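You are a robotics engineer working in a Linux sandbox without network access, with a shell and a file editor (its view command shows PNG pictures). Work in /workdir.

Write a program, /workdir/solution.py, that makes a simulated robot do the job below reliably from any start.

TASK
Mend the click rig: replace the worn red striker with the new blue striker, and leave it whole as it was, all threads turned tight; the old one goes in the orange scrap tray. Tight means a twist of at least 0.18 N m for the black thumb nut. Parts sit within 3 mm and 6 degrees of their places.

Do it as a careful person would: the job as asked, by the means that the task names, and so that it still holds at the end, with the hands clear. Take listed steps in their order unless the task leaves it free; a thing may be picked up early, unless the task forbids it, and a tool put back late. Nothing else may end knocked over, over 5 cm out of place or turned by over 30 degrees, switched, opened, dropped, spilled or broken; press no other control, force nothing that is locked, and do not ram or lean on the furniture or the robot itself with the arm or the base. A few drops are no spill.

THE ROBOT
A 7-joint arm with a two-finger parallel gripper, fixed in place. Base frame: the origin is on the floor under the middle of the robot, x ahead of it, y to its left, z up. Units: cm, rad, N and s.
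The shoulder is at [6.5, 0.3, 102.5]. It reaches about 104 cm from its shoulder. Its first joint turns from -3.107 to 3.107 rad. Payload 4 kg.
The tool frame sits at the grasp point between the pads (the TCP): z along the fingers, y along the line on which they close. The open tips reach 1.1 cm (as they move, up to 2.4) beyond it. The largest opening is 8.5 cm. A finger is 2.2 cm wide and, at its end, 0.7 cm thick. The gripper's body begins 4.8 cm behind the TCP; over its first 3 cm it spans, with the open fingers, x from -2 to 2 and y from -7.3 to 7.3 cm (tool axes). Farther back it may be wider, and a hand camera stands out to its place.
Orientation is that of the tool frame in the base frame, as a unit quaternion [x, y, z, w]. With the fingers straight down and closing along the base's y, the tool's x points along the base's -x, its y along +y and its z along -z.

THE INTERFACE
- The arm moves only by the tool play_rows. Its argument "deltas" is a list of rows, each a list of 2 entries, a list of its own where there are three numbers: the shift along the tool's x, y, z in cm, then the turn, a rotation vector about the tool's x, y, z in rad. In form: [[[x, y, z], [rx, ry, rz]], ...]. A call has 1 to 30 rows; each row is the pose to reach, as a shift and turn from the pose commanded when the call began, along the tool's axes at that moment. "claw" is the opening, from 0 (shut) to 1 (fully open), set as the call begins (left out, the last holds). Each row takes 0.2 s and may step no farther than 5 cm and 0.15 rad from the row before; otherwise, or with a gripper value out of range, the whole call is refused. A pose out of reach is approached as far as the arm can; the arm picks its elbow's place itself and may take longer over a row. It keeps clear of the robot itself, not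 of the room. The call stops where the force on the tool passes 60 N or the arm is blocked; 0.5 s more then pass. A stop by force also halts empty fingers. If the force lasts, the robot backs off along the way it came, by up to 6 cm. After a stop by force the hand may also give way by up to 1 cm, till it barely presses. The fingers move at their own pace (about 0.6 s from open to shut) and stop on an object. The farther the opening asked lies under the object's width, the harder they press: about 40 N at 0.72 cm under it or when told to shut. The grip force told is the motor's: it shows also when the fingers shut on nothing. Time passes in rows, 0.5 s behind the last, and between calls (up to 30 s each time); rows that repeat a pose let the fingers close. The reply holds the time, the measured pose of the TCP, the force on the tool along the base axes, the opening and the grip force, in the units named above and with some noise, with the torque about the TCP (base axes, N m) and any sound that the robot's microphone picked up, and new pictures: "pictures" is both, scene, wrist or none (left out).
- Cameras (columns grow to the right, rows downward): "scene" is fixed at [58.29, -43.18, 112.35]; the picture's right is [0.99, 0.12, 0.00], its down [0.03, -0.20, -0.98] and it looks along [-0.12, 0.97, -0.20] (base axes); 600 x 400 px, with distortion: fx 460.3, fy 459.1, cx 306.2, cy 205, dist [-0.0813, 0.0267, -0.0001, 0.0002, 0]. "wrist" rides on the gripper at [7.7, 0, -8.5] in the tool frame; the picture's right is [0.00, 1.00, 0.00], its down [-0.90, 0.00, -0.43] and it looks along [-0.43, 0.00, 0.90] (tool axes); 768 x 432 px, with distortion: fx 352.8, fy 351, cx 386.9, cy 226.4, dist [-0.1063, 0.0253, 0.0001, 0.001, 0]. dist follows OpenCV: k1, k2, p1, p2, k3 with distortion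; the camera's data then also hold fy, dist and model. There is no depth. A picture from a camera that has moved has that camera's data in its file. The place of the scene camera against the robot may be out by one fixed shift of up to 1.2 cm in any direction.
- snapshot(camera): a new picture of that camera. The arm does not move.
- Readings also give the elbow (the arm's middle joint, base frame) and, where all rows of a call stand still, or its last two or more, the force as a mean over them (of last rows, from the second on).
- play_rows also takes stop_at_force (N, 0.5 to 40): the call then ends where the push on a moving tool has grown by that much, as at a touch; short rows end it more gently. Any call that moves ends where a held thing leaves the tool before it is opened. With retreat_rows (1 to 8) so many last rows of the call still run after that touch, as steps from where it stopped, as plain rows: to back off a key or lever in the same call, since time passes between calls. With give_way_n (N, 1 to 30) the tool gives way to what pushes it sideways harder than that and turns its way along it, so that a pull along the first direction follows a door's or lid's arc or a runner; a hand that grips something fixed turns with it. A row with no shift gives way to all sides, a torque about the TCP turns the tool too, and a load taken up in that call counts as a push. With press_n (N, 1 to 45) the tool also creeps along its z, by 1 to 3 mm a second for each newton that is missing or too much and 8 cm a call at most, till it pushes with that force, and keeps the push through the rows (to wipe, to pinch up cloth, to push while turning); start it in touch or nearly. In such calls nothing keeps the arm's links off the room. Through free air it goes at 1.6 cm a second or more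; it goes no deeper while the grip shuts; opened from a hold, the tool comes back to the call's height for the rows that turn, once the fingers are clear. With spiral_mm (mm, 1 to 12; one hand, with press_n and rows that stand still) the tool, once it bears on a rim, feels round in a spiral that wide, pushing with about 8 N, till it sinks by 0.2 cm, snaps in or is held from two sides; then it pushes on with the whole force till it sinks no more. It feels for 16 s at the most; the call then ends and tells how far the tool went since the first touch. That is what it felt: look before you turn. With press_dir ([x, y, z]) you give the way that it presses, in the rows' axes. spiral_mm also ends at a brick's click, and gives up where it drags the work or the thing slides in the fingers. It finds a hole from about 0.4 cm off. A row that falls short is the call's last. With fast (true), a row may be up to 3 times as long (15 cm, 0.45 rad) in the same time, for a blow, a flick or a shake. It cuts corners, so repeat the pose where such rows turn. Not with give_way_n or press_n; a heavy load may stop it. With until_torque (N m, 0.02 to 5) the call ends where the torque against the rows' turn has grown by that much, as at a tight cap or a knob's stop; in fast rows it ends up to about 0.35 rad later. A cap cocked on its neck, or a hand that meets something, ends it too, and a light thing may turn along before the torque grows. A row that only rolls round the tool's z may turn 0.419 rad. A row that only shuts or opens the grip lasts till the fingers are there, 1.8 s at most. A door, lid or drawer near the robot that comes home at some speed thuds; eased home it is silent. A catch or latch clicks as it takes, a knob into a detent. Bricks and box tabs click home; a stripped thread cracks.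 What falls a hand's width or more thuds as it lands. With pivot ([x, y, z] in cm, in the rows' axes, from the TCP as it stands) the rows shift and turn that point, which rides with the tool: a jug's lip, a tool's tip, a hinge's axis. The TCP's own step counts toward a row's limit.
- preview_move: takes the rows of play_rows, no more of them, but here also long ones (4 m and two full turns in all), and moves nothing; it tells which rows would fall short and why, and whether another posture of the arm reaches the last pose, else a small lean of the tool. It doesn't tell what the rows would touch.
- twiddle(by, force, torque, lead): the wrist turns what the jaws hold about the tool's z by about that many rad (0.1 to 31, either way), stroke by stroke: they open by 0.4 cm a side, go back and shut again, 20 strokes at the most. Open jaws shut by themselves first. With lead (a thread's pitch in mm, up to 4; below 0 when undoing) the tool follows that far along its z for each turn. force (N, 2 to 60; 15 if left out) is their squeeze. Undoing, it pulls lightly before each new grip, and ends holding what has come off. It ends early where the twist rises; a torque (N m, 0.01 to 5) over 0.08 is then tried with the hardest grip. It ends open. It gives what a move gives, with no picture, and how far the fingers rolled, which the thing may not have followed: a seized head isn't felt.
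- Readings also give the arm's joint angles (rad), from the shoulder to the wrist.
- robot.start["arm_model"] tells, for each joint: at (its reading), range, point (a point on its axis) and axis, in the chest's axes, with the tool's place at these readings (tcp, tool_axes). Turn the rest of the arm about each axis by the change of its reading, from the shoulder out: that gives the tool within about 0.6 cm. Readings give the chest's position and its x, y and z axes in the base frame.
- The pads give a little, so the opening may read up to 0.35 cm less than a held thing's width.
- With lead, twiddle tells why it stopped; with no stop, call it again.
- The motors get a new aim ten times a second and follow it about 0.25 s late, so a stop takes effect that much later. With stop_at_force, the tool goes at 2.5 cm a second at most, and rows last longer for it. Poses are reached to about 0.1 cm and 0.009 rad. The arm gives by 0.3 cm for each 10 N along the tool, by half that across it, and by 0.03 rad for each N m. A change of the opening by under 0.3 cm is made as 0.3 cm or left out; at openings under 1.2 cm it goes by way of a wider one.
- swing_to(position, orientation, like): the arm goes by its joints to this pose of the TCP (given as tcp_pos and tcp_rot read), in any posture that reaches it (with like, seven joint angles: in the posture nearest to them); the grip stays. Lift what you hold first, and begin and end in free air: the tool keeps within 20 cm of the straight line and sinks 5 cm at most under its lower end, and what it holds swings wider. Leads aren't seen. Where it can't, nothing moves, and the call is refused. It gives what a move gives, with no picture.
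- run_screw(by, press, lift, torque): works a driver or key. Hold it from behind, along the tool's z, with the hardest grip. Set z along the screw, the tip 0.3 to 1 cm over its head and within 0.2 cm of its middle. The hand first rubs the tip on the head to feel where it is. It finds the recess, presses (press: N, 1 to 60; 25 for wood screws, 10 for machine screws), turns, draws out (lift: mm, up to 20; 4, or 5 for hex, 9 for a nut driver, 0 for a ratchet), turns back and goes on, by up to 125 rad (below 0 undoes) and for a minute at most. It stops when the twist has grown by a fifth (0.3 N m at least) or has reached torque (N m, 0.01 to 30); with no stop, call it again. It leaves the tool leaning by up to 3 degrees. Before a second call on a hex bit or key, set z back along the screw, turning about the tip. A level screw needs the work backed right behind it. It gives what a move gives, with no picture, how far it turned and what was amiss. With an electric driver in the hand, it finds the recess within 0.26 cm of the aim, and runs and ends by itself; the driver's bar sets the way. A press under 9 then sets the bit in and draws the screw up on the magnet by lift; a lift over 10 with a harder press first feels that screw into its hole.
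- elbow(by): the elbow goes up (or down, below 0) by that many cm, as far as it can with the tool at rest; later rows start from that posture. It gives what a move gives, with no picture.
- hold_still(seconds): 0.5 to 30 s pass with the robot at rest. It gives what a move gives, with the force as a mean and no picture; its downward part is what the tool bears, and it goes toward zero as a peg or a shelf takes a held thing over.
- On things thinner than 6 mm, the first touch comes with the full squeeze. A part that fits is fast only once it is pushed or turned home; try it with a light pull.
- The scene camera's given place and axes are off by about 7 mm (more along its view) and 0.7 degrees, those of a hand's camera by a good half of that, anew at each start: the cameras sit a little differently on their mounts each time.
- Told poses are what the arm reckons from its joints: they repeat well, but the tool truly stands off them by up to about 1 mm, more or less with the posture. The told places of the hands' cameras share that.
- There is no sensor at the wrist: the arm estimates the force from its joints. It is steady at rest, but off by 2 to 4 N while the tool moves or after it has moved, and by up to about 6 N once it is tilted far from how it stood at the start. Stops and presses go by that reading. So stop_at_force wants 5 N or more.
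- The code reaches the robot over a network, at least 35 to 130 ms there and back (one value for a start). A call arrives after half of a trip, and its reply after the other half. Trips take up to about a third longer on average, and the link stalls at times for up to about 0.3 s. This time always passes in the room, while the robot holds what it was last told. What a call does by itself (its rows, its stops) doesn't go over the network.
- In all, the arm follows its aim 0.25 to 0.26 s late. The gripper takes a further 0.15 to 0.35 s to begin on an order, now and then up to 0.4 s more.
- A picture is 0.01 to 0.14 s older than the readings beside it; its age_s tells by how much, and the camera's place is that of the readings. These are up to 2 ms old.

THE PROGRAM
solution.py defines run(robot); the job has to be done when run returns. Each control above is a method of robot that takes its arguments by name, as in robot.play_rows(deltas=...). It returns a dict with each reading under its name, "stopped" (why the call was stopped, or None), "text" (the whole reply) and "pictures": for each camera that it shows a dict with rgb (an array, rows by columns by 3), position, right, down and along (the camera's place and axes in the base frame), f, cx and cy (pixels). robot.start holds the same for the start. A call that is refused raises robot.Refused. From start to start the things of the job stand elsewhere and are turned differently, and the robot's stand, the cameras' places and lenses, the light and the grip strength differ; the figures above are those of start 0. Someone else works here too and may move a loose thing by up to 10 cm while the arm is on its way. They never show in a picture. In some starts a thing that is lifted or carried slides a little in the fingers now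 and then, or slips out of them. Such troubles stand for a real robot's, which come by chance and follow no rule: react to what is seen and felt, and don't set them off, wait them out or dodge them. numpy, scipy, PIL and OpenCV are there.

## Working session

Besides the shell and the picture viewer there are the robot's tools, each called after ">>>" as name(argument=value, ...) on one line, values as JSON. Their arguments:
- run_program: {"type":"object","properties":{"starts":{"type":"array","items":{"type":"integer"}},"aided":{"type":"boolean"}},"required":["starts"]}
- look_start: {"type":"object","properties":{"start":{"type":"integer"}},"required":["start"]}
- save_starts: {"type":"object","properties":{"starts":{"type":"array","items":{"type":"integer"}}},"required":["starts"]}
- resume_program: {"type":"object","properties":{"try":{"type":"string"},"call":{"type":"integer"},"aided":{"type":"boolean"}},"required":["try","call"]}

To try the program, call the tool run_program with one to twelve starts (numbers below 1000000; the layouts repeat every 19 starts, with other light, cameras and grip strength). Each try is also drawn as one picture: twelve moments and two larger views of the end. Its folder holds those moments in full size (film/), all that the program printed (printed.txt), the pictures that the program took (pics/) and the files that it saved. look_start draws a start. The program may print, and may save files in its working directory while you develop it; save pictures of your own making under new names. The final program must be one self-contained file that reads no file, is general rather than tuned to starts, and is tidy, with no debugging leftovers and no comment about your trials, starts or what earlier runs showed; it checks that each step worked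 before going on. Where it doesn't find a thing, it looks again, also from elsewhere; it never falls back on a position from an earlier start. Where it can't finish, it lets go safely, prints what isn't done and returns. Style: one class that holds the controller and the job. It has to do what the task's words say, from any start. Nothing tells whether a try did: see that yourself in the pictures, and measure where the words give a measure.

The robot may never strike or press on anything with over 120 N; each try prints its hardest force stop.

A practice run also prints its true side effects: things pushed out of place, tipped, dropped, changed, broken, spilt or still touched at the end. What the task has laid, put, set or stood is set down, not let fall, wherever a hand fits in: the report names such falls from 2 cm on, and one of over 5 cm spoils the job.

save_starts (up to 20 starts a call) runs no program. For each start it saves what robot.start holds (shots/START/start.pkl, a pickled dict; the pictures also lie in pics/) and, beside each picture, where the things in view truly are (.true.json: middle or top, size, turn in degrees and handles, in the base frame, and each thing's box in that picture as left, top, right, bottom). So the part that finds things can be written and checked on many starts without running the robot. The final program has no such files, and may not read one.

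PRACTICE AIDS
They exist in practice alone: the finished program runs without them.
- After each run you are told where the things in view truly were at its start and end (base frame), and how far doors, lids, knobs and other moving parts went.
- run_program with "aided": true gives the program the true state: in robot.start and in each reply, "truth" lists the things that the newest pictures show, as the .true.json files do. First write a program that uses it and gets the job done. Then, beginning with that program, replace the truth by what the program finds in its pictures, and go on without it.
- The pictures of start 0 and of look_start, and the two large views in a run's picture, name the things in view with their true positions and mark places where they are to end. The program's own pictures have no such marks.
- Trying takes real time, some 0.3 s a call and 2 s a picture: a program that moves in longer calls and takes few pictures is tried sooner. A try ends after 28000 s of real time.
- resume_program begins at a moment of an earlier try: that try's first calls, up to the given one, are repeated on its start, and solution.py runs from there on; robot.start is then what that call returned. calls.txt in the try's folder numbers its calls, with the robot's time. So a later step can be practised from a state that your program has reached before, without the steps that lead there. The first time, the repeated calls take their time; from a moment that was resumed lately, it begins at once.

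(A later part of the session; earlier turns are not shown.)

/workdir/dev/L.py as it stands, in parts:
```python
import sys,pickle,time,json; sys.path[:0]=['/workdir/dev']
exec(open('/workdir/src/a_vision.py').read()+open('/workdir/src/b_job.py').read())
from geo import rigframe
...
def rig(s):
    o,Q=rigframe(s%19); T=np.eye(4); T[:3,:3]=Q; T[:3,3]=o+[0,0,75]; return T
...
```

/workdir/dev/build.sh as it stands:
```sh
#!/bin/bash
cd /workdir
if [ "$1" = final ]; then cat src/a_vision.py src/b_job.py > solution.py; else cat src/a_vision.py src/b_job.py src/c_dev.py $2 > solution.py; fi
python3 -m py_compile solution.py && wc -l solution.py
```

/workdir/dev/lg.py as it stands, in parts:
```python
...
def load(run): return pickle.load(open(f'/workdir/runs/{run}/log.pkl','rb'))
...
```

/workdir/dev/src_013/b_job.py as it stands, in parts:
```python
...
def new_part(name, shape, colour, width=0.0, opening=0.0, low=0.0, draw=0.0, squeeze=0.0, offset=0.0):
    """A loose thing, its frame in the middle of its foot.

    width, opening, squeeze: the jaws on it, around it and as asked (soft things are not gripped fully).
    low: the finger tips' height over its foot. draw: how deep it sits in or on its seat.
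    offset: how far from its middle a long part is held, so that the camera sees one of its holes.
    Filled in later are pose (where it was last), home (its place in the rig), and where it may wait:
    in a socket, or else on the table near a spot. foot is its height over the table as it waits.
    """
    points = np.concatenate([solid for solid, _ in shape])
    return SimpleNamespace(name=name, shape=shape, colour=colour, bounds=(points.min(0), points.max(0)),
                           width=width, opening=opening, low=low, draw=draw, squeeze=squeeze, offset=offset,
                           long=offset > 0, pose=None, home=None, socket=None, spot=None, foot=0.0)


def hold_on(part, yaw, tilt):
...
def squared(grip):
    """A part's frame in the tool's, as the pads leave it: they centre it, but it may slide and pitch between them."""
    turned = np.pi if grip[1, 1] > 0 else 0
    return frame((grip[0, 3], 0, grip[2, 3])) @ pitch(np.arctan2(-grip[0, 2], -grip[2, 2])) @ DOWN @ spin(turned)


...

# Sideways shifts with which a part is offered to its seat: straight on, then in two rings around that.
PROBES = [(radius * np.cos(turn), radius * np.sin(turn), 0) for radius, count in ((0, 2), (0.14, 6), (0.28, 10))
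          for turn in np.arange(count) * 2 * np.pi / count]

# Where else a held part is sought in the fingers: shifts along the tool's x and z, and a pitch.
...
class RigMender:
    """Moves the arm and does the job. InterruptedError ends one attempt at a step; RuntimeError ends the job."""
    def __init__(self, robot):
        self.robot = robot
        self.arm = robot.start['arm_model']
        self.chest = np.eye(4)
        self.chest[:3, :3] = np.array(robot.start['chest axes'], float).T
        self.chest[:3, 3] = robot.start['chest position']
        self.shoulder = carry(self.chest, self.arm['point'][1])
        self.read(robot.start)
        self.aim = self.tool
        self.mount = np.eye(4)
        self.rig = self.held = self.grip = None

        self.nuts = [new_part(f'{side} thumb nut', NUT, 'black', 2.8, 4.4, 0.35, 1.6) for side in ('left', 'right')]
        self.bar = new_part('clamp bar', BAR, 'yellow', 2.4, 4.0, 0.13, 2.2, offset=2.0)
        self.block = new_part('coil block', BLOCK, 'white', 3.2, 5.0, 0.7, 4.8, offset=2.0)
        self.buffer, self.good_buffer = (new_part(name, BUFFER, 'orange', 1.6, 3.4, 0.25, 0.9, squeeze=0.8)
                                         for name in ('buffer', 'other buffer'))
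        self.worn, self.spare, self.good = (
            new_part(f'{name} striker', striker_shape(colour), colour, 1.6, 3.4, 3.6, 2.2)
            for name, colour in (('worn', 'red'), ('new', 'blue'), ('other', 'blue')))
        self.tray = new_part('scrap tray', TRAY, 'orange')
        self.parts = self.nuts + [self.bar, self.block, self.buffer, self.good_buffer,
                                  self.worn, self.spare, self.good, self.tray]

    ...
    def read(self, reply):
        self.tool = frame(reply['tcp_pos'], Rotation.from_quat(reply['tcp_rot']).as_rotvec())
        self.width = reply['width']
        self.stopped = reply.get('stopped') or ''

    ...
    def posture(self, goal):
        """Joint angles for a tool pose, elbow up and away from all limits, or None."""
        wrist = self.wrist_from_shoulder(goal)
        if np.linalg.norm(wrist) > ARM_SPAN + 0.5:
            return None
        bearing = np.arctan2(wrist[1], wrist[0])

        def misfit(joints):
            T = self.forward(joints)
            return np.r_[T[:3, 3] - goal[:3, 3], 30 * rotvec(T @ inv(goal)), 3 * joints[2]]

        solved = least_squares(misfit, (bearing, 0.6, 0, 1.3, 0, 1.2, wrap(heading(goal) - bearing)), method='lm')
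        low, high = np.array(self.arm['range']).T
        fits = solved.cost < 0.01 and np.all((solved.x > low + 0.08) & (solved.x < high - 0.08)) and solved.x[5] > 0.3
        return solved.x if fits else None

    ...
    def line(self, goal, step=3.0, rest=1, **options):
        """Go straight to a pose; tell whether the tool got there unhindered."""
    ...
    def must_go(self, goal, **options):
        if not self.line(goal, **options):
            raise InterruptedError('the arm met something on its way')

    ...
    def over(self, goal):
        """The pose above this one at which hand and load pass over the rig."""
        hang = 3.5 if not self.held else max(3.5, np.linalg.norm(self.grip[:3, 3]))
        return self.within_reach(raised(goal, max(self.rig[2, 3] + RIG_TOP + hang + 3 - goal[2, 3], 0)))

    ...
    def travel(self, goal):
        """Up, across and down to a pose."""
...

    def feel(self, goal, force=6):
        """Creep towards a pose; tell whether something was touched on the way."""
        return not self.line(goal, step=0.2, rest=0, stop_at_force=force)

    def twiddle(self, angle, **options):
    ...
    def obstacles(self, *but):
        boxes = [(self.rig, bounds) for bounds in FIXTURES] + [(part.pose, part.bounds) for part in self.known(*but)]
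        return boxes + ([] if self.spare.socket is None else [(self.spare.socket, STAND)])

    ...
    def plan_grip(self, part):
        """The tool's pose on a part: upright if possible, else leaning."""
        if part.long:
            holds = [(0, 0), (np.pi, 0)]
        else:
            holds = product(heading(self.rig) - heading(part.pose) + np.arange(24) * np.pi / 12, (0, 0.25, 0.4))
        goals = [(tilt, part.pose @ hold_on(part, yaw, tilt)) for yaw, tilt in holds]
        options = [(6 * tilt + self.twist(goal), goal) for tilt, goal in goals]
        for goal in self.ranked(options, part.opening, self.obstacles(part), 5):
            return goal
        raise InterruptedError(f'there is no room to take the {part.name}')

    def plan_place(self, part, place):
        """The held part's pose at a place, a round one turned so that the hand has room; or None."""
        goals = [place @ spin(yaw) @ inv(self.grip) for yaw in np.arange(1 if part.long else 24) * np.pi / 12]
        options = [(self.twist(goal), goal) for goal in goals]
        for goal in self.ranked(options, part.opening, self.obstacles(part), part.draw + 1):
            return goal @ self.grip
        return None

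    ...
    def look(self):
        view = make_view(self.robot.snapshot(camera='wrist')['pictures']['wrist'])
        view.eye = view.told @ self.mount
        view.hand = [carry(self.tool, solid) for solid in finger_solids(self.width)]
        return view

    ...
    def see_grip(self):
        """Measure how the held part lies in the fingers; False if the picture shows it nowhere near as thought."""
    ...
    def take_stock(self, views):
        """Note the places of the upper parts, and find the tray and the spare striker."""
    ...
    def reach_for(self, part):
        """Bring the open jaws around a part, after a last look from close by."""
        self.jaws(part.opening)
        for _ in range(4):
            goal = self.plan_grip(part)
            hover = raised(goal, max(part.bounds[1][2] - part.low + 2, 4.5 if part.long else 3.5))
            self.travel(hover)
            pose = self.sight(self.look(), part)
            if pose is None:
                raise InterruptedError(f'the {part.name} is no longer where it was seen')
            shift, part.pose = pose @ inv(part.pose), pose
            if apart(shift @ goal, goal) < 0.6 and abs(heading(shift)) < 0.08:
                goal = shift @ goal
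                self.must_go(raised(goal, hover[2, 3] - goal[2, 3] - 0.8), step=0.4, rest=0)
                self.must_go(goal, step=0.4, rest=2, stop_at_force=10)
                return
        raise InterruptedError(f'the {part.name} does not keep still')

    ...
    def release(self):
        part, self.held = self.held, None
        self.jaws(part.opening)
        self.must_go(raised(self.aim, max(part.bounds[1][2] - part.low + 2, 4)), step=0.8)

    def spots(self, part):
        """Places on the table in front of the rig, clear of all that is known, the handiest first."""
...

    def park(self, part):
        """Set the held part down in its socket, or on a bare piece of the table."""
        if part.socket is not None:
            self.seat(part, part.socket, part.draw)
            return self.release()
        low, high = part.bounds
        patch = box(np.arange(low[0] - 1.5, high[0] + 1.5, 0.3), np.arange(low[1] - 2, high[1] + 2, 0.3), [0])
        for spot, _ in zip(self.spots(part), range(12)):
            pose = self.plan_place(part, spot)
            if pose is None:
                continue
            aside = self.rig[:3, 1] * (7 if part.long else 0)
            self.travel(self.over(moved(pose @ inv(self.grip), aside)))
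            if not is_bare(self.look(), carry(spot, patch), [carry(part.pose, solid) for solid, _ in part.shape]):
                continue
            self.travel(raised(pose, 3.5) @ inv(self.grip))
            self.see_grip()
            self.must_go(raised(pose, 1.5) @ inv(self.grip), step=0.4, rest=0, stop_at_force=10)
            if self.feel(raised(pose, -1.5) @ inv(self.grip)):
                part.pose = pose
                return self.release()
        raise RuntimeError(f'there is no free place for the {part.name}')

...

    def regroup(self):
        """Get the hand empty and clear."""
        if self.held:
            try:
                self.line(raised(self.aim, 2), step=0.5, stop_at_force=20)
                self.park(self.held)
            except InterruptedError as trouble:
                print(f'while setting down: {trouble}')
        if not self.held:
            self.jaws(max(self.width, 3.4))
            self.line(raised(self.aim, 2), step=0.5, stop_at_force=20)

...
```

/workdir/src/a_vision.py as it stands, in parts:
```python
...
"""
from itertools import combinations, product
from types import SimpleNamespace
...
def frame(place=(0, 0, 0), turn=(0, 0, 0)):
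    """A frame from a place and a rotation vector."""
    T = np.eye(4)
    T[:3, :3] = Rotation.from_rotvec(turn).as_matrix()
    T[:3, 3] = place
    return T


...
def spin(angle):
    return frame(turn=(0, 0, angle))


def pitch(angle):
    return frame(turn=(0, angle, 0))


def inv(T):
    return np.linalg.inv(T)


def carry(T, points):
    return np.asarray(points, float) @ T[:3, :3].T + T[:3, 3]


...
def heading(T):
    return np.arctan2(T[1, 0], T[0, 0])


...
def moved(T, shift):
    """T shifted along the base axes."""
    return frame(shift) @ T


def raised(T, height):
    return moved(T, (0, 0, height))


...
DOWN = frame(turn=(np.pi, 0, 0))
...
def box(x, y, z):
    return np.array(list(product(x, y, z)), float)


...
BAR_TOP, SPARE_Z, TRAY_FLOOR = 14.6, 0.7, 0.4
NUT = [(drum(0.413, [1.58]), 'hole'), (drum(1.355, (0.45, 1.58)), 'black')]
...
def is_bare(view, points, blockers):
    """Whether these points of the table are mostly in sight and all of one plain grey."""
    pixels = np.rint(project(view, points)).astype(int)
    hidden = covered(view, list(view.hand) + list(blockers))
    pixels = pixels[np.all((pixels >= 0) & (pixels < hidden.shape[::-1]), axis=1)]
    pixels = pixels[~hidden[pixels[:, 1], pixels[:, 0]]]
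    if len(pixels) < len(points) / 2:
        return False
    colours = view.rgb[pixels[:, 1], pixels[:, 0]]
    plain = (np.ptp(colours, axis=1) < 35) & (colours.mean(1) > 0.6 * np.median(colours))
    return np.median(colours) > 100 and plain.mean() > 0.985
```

View /workdir/v/a.png

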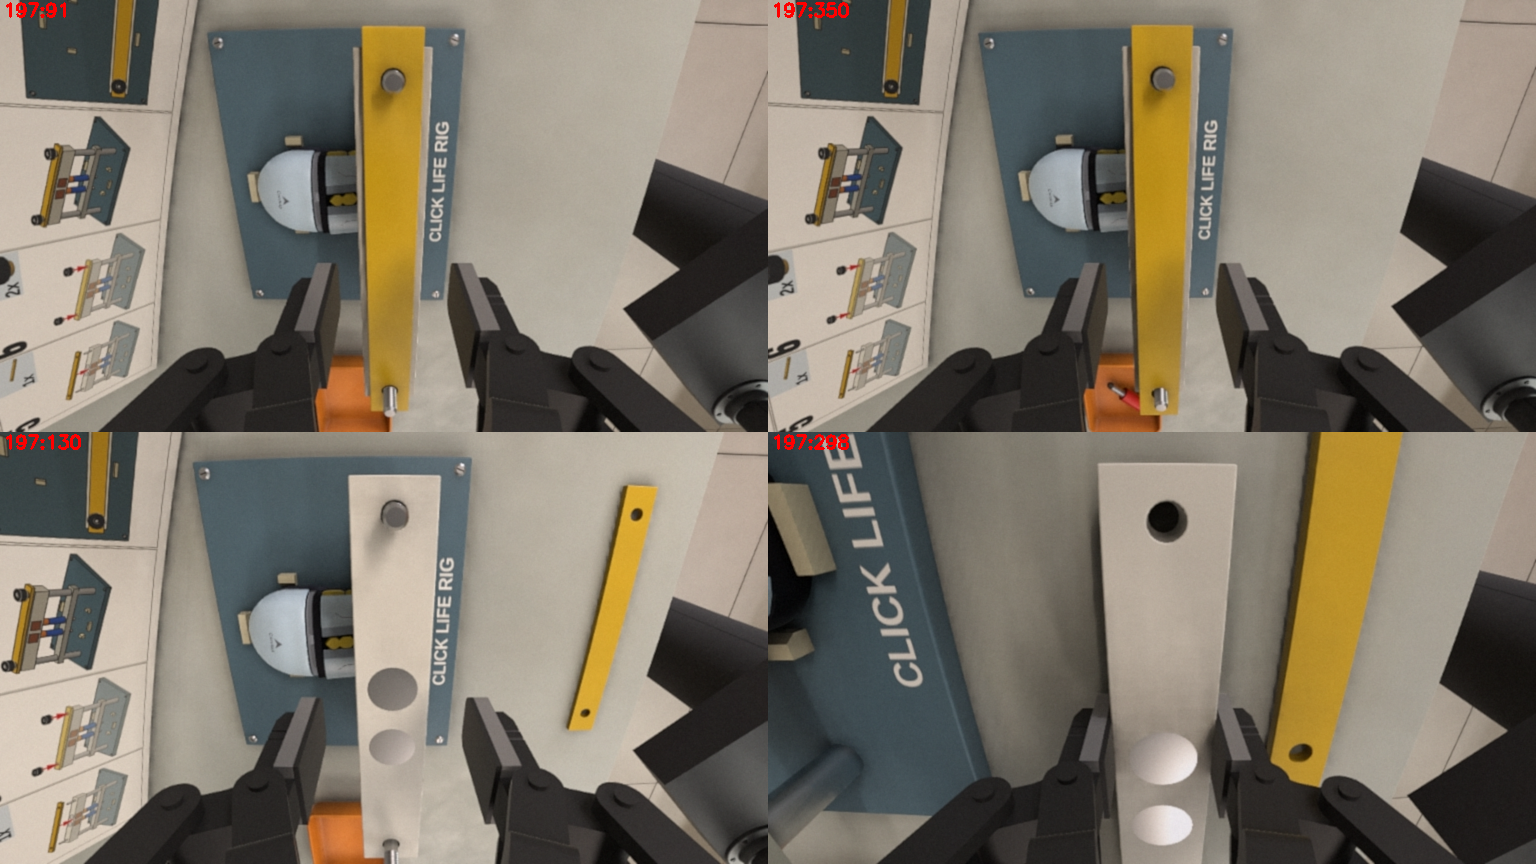

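```bash
cd /workdir && python3 - <<'EOF'
p='/workdir/src/b_job.py'; s=open(p).read()
def rep(a,b):
    global s
    assert s.count(a)==1,(s.count(a),a)
    s=s.replace(a,b)
rep("""    points = np.concatenate([solid for solid, _ in shape])
    return SimpleNamespace(name=name, shape=shape, colour=colour, bounds=(points.min(0), points.max(0)),
                           width=width, opening=opening, low=low, draw=draw, squeeze=squeeze, offset=offset,
                           long=offset > 0, pose=None, home=None, socket=None, spot=None, foot=0.0)
""","""    points = np.concatenate([solid for solid, _ in shape])
    hover = max(points[:, 2].max() - low + 2, 4.5 if offset else 3.5)
    return SimpleNamespace(name=name, shape=shape, colour=colour, bounds=(points.min(0), points.max(0)),
                           width=width, opening=opening, low=low, draw=draw, squeeze=squeeze, offset=offset,
                           hover=hover, long=offset > 0, pose=None, home=None, socket=None, spot=None, foot=0.0)
""")
rep("""    return frame((grip[0, 3], 0, grip[2, 3])) @ pitch(np.arctan2(-grip[0, 2], -grip[2, 2])) @ DOWN @ spin(turned)
""","""    place = grip[0, 3], np.clip(grip[1, 3], -0.08, 0.08), grip[2, 3]
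    return frame(place) @ pitch(np.arctan2(-grip[0, 2], -grip[2, 2])) @ DOWN @ spin(turned)
""")
rep("""# Sideways shifts with which a part is offered to its seat: straight on, then in two rings around that.
PROBES = [(radius * np.cos(turn), radius * np.sin(turn), 0) for radius, count in ((0, 2), (0.14, 6), (0.28, 10))
          for turn in np.arange(count) * 2 * np.pi / count]
""","""# Sideways shifts with which a part is offered to its seat: three spirals from the middle, each wider than the last.
PROBES = [carry(spin(2.4 * k + count), (0.06 * np.sqrt(k), 0, 0)) for count in (7, 12, 20) for k in range(count)]
""")
rep("ARM_SPAN + 0.5:","ARM_SPAN + 0.9:")
rep("""    def feel(self, goal, force=6):
        \"\"\"Creep towards a pose; tell whether something was touched on the way.\"\"\"
        return not self.line(goal, step=0.2, rest=0, stop_at_force=force)
""","""    def feel(self, goal, force=6, step=0.2):
        \"\"\"Creep towards a pose; tell whether something was touched on the way.\"\"\"
        return not self.line(goal, step=step, rest=0, stop_at_force=force)
""")
rep("""        self.aim = self.tool
        return reply['fingers rolled']
""","""        self.aim = self.tool
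        if self.width < 1:
            raise InterruptedError('the nut is not between the fingers')
        return reply['fingers rolled']
""")
rep("""        \"\"\"The tool's pose on a part: upright if possible, else leaning.\"\"\"
        if part.long:
            holds = [(0, 0), (np.pi, 0)]
        else:
            holds = product(heading(self.rig) - heading(part.pose) + np.arange(24) * np.pi / 12, (0, 0.25, 0.4))
""","""        \"\"\"The tool's pose on a part: upright if possible, and always on a nut; else leaning.\"\"\"
        if part.long:
            holds = [(0, 0), (np.pi, 0)]
        else:
            yaws = heading(self.rig) - heading(part.pose) + np.arange(24) * np.pi / 12
            holds = product(yaws, (0,) if part.shape is NUT else (0, 0.25, 0.4))
""")
rep("self.obstacles(part), 5):","self.obstacles(part), max(part.hover, part.draw + 1)):")
rep("""            hover = raised(goal, max(part.bounds[1][2] - part.low + 2, 4.5 if part.long else 3.5))
            self.travel(hover)
""","""            self.travel(raised(goal, part.hover))
""")
rep("self.must_go(raised(goal, hover[2, 3] - goal[2, 3] - 0.8), step=0.4, rest=0)","self.must_go(raised(goal, part.hover - 0.8), step=0.4, rest=0)")
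rep("self.must_go(raised(self.aim, max(part.bounds[1][2] - part.low + 2, 4)), step=0.8)","self.must_go(raised(self.aim, part.hover), step=0.8)")
a=s.index("    def park(self, part):"); b=s.index("    def regroup(self):")
s=s[:a]+'''    def free_place(self, part):
        """A pose on the table for the held part, on a piece that is seen to be bare if there is one."""
        low, high = part.bounds
        patch = box(np.arange(low[0] - 1.5, high[0] + 1.5, 0.3), np.arange(low[1] - 2, high[1] + 2, 0.3), [0])
        aside, poses = self.rig[:3, 1] * (13 if part.long else 0), []
        for spot in islice(self.spots(part), 12):
            pose = self.plan_place(part, spot)
            if pose is not None:
                poses.append(pose)
                self.travel(self.over(moved(pose @ inv(self.grip), aside)))
                if is_bare(self.look(), carry(spot, patch), [carry(part.pose, solid) for solid, _ in part.shape]):
                    return pose
        if not poses:
            raise RuntimeError(f'there is no free place for the {part.name}')
        return poses[0]

    def park(self, part):
        """Set the held part down in its socket, or on the table."""
        if part.socket is not None:
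            self.seat(part, part.socket, part.draw)
        else:
            pose = self.free_place(part)
            self.travel(raised(pose, 3.5) @ inv(self.grip))
            self.see_grip()
            self.must_go(raised(pose, 1.5) @ inv(self.grip), step=0.4, rest=0, stop_at_force=10)
            if not self.feel(raised(pose, -1.5) @ inv(self.grip)):
                raise InterruptedError(f'the table is not felt under the {part.name}')
            part.pose = pose
        self.release()

    def seat(self, part, place, depth):
        """Lower the held part into or onto its seat; where it meets a rim, lift it a little and try close by.

        The last rim of a long part is the step on the studs. A harder push is only given well below that.
        """
        pose = self.plan_place(part, place)
        if pose is None:
            raise InterruptedError(f'there is no room to seat the {part.name}')
        rim = self.rig[2, 3] + BAR_TOP - pose[2, 3] if part.long else depth
        slack, start = min(0.45 * rim, 1.0), depth + 0.6

        def height():
            return part.pose[2, 3] - pose[2, 3]

        self.travel(raised(pose, depth + 2.5) @ inv(self.grip))
        for shift in PROBES:
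            if not self.see_grip():
                raise InterruptedError(f'the {part.name} has shifted in the fingers')
            goal = moved(pose, shift) @ inv(self.grip)
            self.line(raised(goal, start), step=0.4, rest=2, stop_at_force=10)
            self.feel(raised(goal, -0.7), step=0.1)
            if 0.3 < height() < rim - 0.6:
                self.feel(raised(goal, -0.7), 12)
            if height() < slack and self.see_grip() and -0.45 < height() < slack:
                return
            if height() < 0:
                break
            start = max(height(), rim) + 0.4
            self.must_go(raised(self.aim, start - height()), step=0.4, rest=0)
        raise InterruptedError(f'the {part.name} would not go on its seat')

'''+s[b:]
open(p,'w').write(s)
p='/workdir/src/a_vision.py'; s=open(p).read()
rep("from itertools import combinations, product","from itertools import combinations, islice, product")
rep("if len(pixels) < len(points) / 2:","if len(pixels) < len(points) / 3:")
open(p,'w').write(s)
EOF
cat > dev/t4.py <<'EOF'
exec(open('/workdir/dev/L.py').read())
import glob
class R: pass
for s in list(range(19))+[112,131]:
    r=R(); r.start=pickle.load(open(f'/workdir/shots/{s}/start.pkl','rb')); m=RigMender(r); m.rig=rig(s)
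    m.find=lambda p:None; m.sight=lambda v,p:None
    m.take_stock([]); m.tray.pose=m.rig@frame((-26,4,0)); m.spare.pose=m.spare.socket=m.rig@frame((22,4,SPARE_Z))
    out=[]
    for part in m.nuts+[m.bar,m.block]:
        g=m.plan_grip(part); m.held=part; m.grip=squared(inv(g)@part.pose)
        ok=m.plan_place(part,raised(part.home,.8 if part.shape is NUT else 0)) is not None
        pl=[(sp,m.plan_place(part,sp)) for sp in islice(m.spots(part),12)]
        pl=[(sp,p) for sp,p in pl if p is not None]; sp,p=pl[0]
        o=m.over(moved(p@inv(m.grip),m.rig[:3,1]*(13 if part.long else 0)))
        m.held=None; part.pose=p; g2=m.plan_grip(part)
        out.append(f"{np.degrees(heading(inv(m.rig)@g)):4.0f} {int(ok)}{int(m.posture(o) is not None)} {(inv(m.rig)@sp)[:2,3].round(0)} {np.degrees(heading(inv(m.rig)@g2)):4.0f}")
    print(s,' | '.join(out))
EOF
python3 dev/t4.py
```

```text
0    0 11 [ 18. -12.]    0 |    0 11 [ 21. -18.]    0 |    0 11 [  0. -18.]    0 |    0 11 [  0. -12.]    0
1    0 11 [ 18. -12.]    0 |    0 11 [ 21. -18.]    0 |    0 11 [  0. -18.]    0 |    0 11 [  0. -12.]    0
2    0 11 [ 18. -12.]    0 |    0 11 [ 21. -18.]    0 |    0 11 [  0. -18.]    0 |    0 11 [  0. -12.]    0
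3    0 11 [ 18. -12.]    0 |    0 11 [ 21. -18.]    0 |    0 11 [  0. -18.]    0 |    0 11 [  0. -12.]    0
4    0 11 [ 18. -12.]    0 |    0 11 [ 21. -18.]    0 |    0 11 [  0. -18.]    0 |    0 11 [  0. -12.]    0
5    0 11 [ 18. -12.]    0 |    0 11 [ 21. -18.]    0 |    0 11 [  0. -18.]    0 |    0 11 [  0. -12.]    0
6    0 11 [ 18. -12.]    0 |    0 11 [ 21. -18.]    0 |    0 11 [  0. -18.]    0 |    0 11 [  0. -12.]    0
7    0 11 [ 18. -12.]    0 |    0 11 [ 21. -18.]    0 |    0 11 [  0. -18.]    0 |    0 11 [  0. -12.]    0
8    0 11 [ 18. -12.]    0 |    0 11 [ 21. -18.]    0 |    0 11 [  0. -18.]    0 |    0 11 [  0. -12.]    0
9    0 11 [ 18. -12.]    0 |    0 11 [ 21. -18.]    0 |    0 11 [  0. -18.]    0 |    0 11 [  0. -12.]    0
10    0 11 [ 18. -12.]    0 |    0 11 [ 21. -18.]    0 |    0 11 [ -0. -19.]    0 |    0 11 [ -0. -12.]    0
11    0 11 [ 18. -12.]    0 |    0 11 [ 21. -18.]    0 |    0 11 [  0. -18.]    0 |    0 11 [  0. -12.]    0
12    0 11 [ 18. -12.]    0 |    0 11 [ 21. -18.]    0 |    0 11 [  0. -18.]    0 |    0 11 [  0. -12.]    0
13    0 11 [ 18. -12.]    0 |    0 11 [ 21. -18.]    0 |    0 11 [  0. -18.]    0 |    0 11 [  0. -12.]    0
14    0 11 [ 18. -12.]    0 |    0 11 [ 21. -19.]    0 |    0 11 [ -0. -18.]    0 |    0 11 [ -0. -12.]    0
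15    0 11 [ 18. -12.]    0 |    0 11 [ 21. -18.]    0 |    0 11 [  0. -18.]    0 |    0 11 [  0. -12.]    0
16   -0 11 [ 18. -11.]   -0 |   -0 11 [ 21. -18.]   -0 |   -0 11 [ -0. -18.]   -0 |   -0 11 [ -0. -11.]   -0
17    0 11 [ 18. -12.]    0 |    0 11 [ 21. -18.]    0 |    0 11 [ -0. -18.]    0 |    0 11 [  0. -12.]    0
18    0 11 [ 18. -12.]    0 |    0 11 [ 21. -18.]    0 |    0 11 [  0. -18.]    0 |    0 11 [  0. -12.]    0
112    0 11 [ 18. -12.]    0 |    0 11 [ 21. -18.]    0 |    0 11 [ -0. -18.]    0 |    0 11 [  0. -12.]    0
131    0 11 [ 18. -12.]    0 |    0 11 [ 21. -18.]    0 |    0 11 [ -0. -18.]    0 |    0 11 [  0. -12.]    0
```

```bash
cd /workdir && dev/build.sh dev
```

```text
1205 solution.py
```

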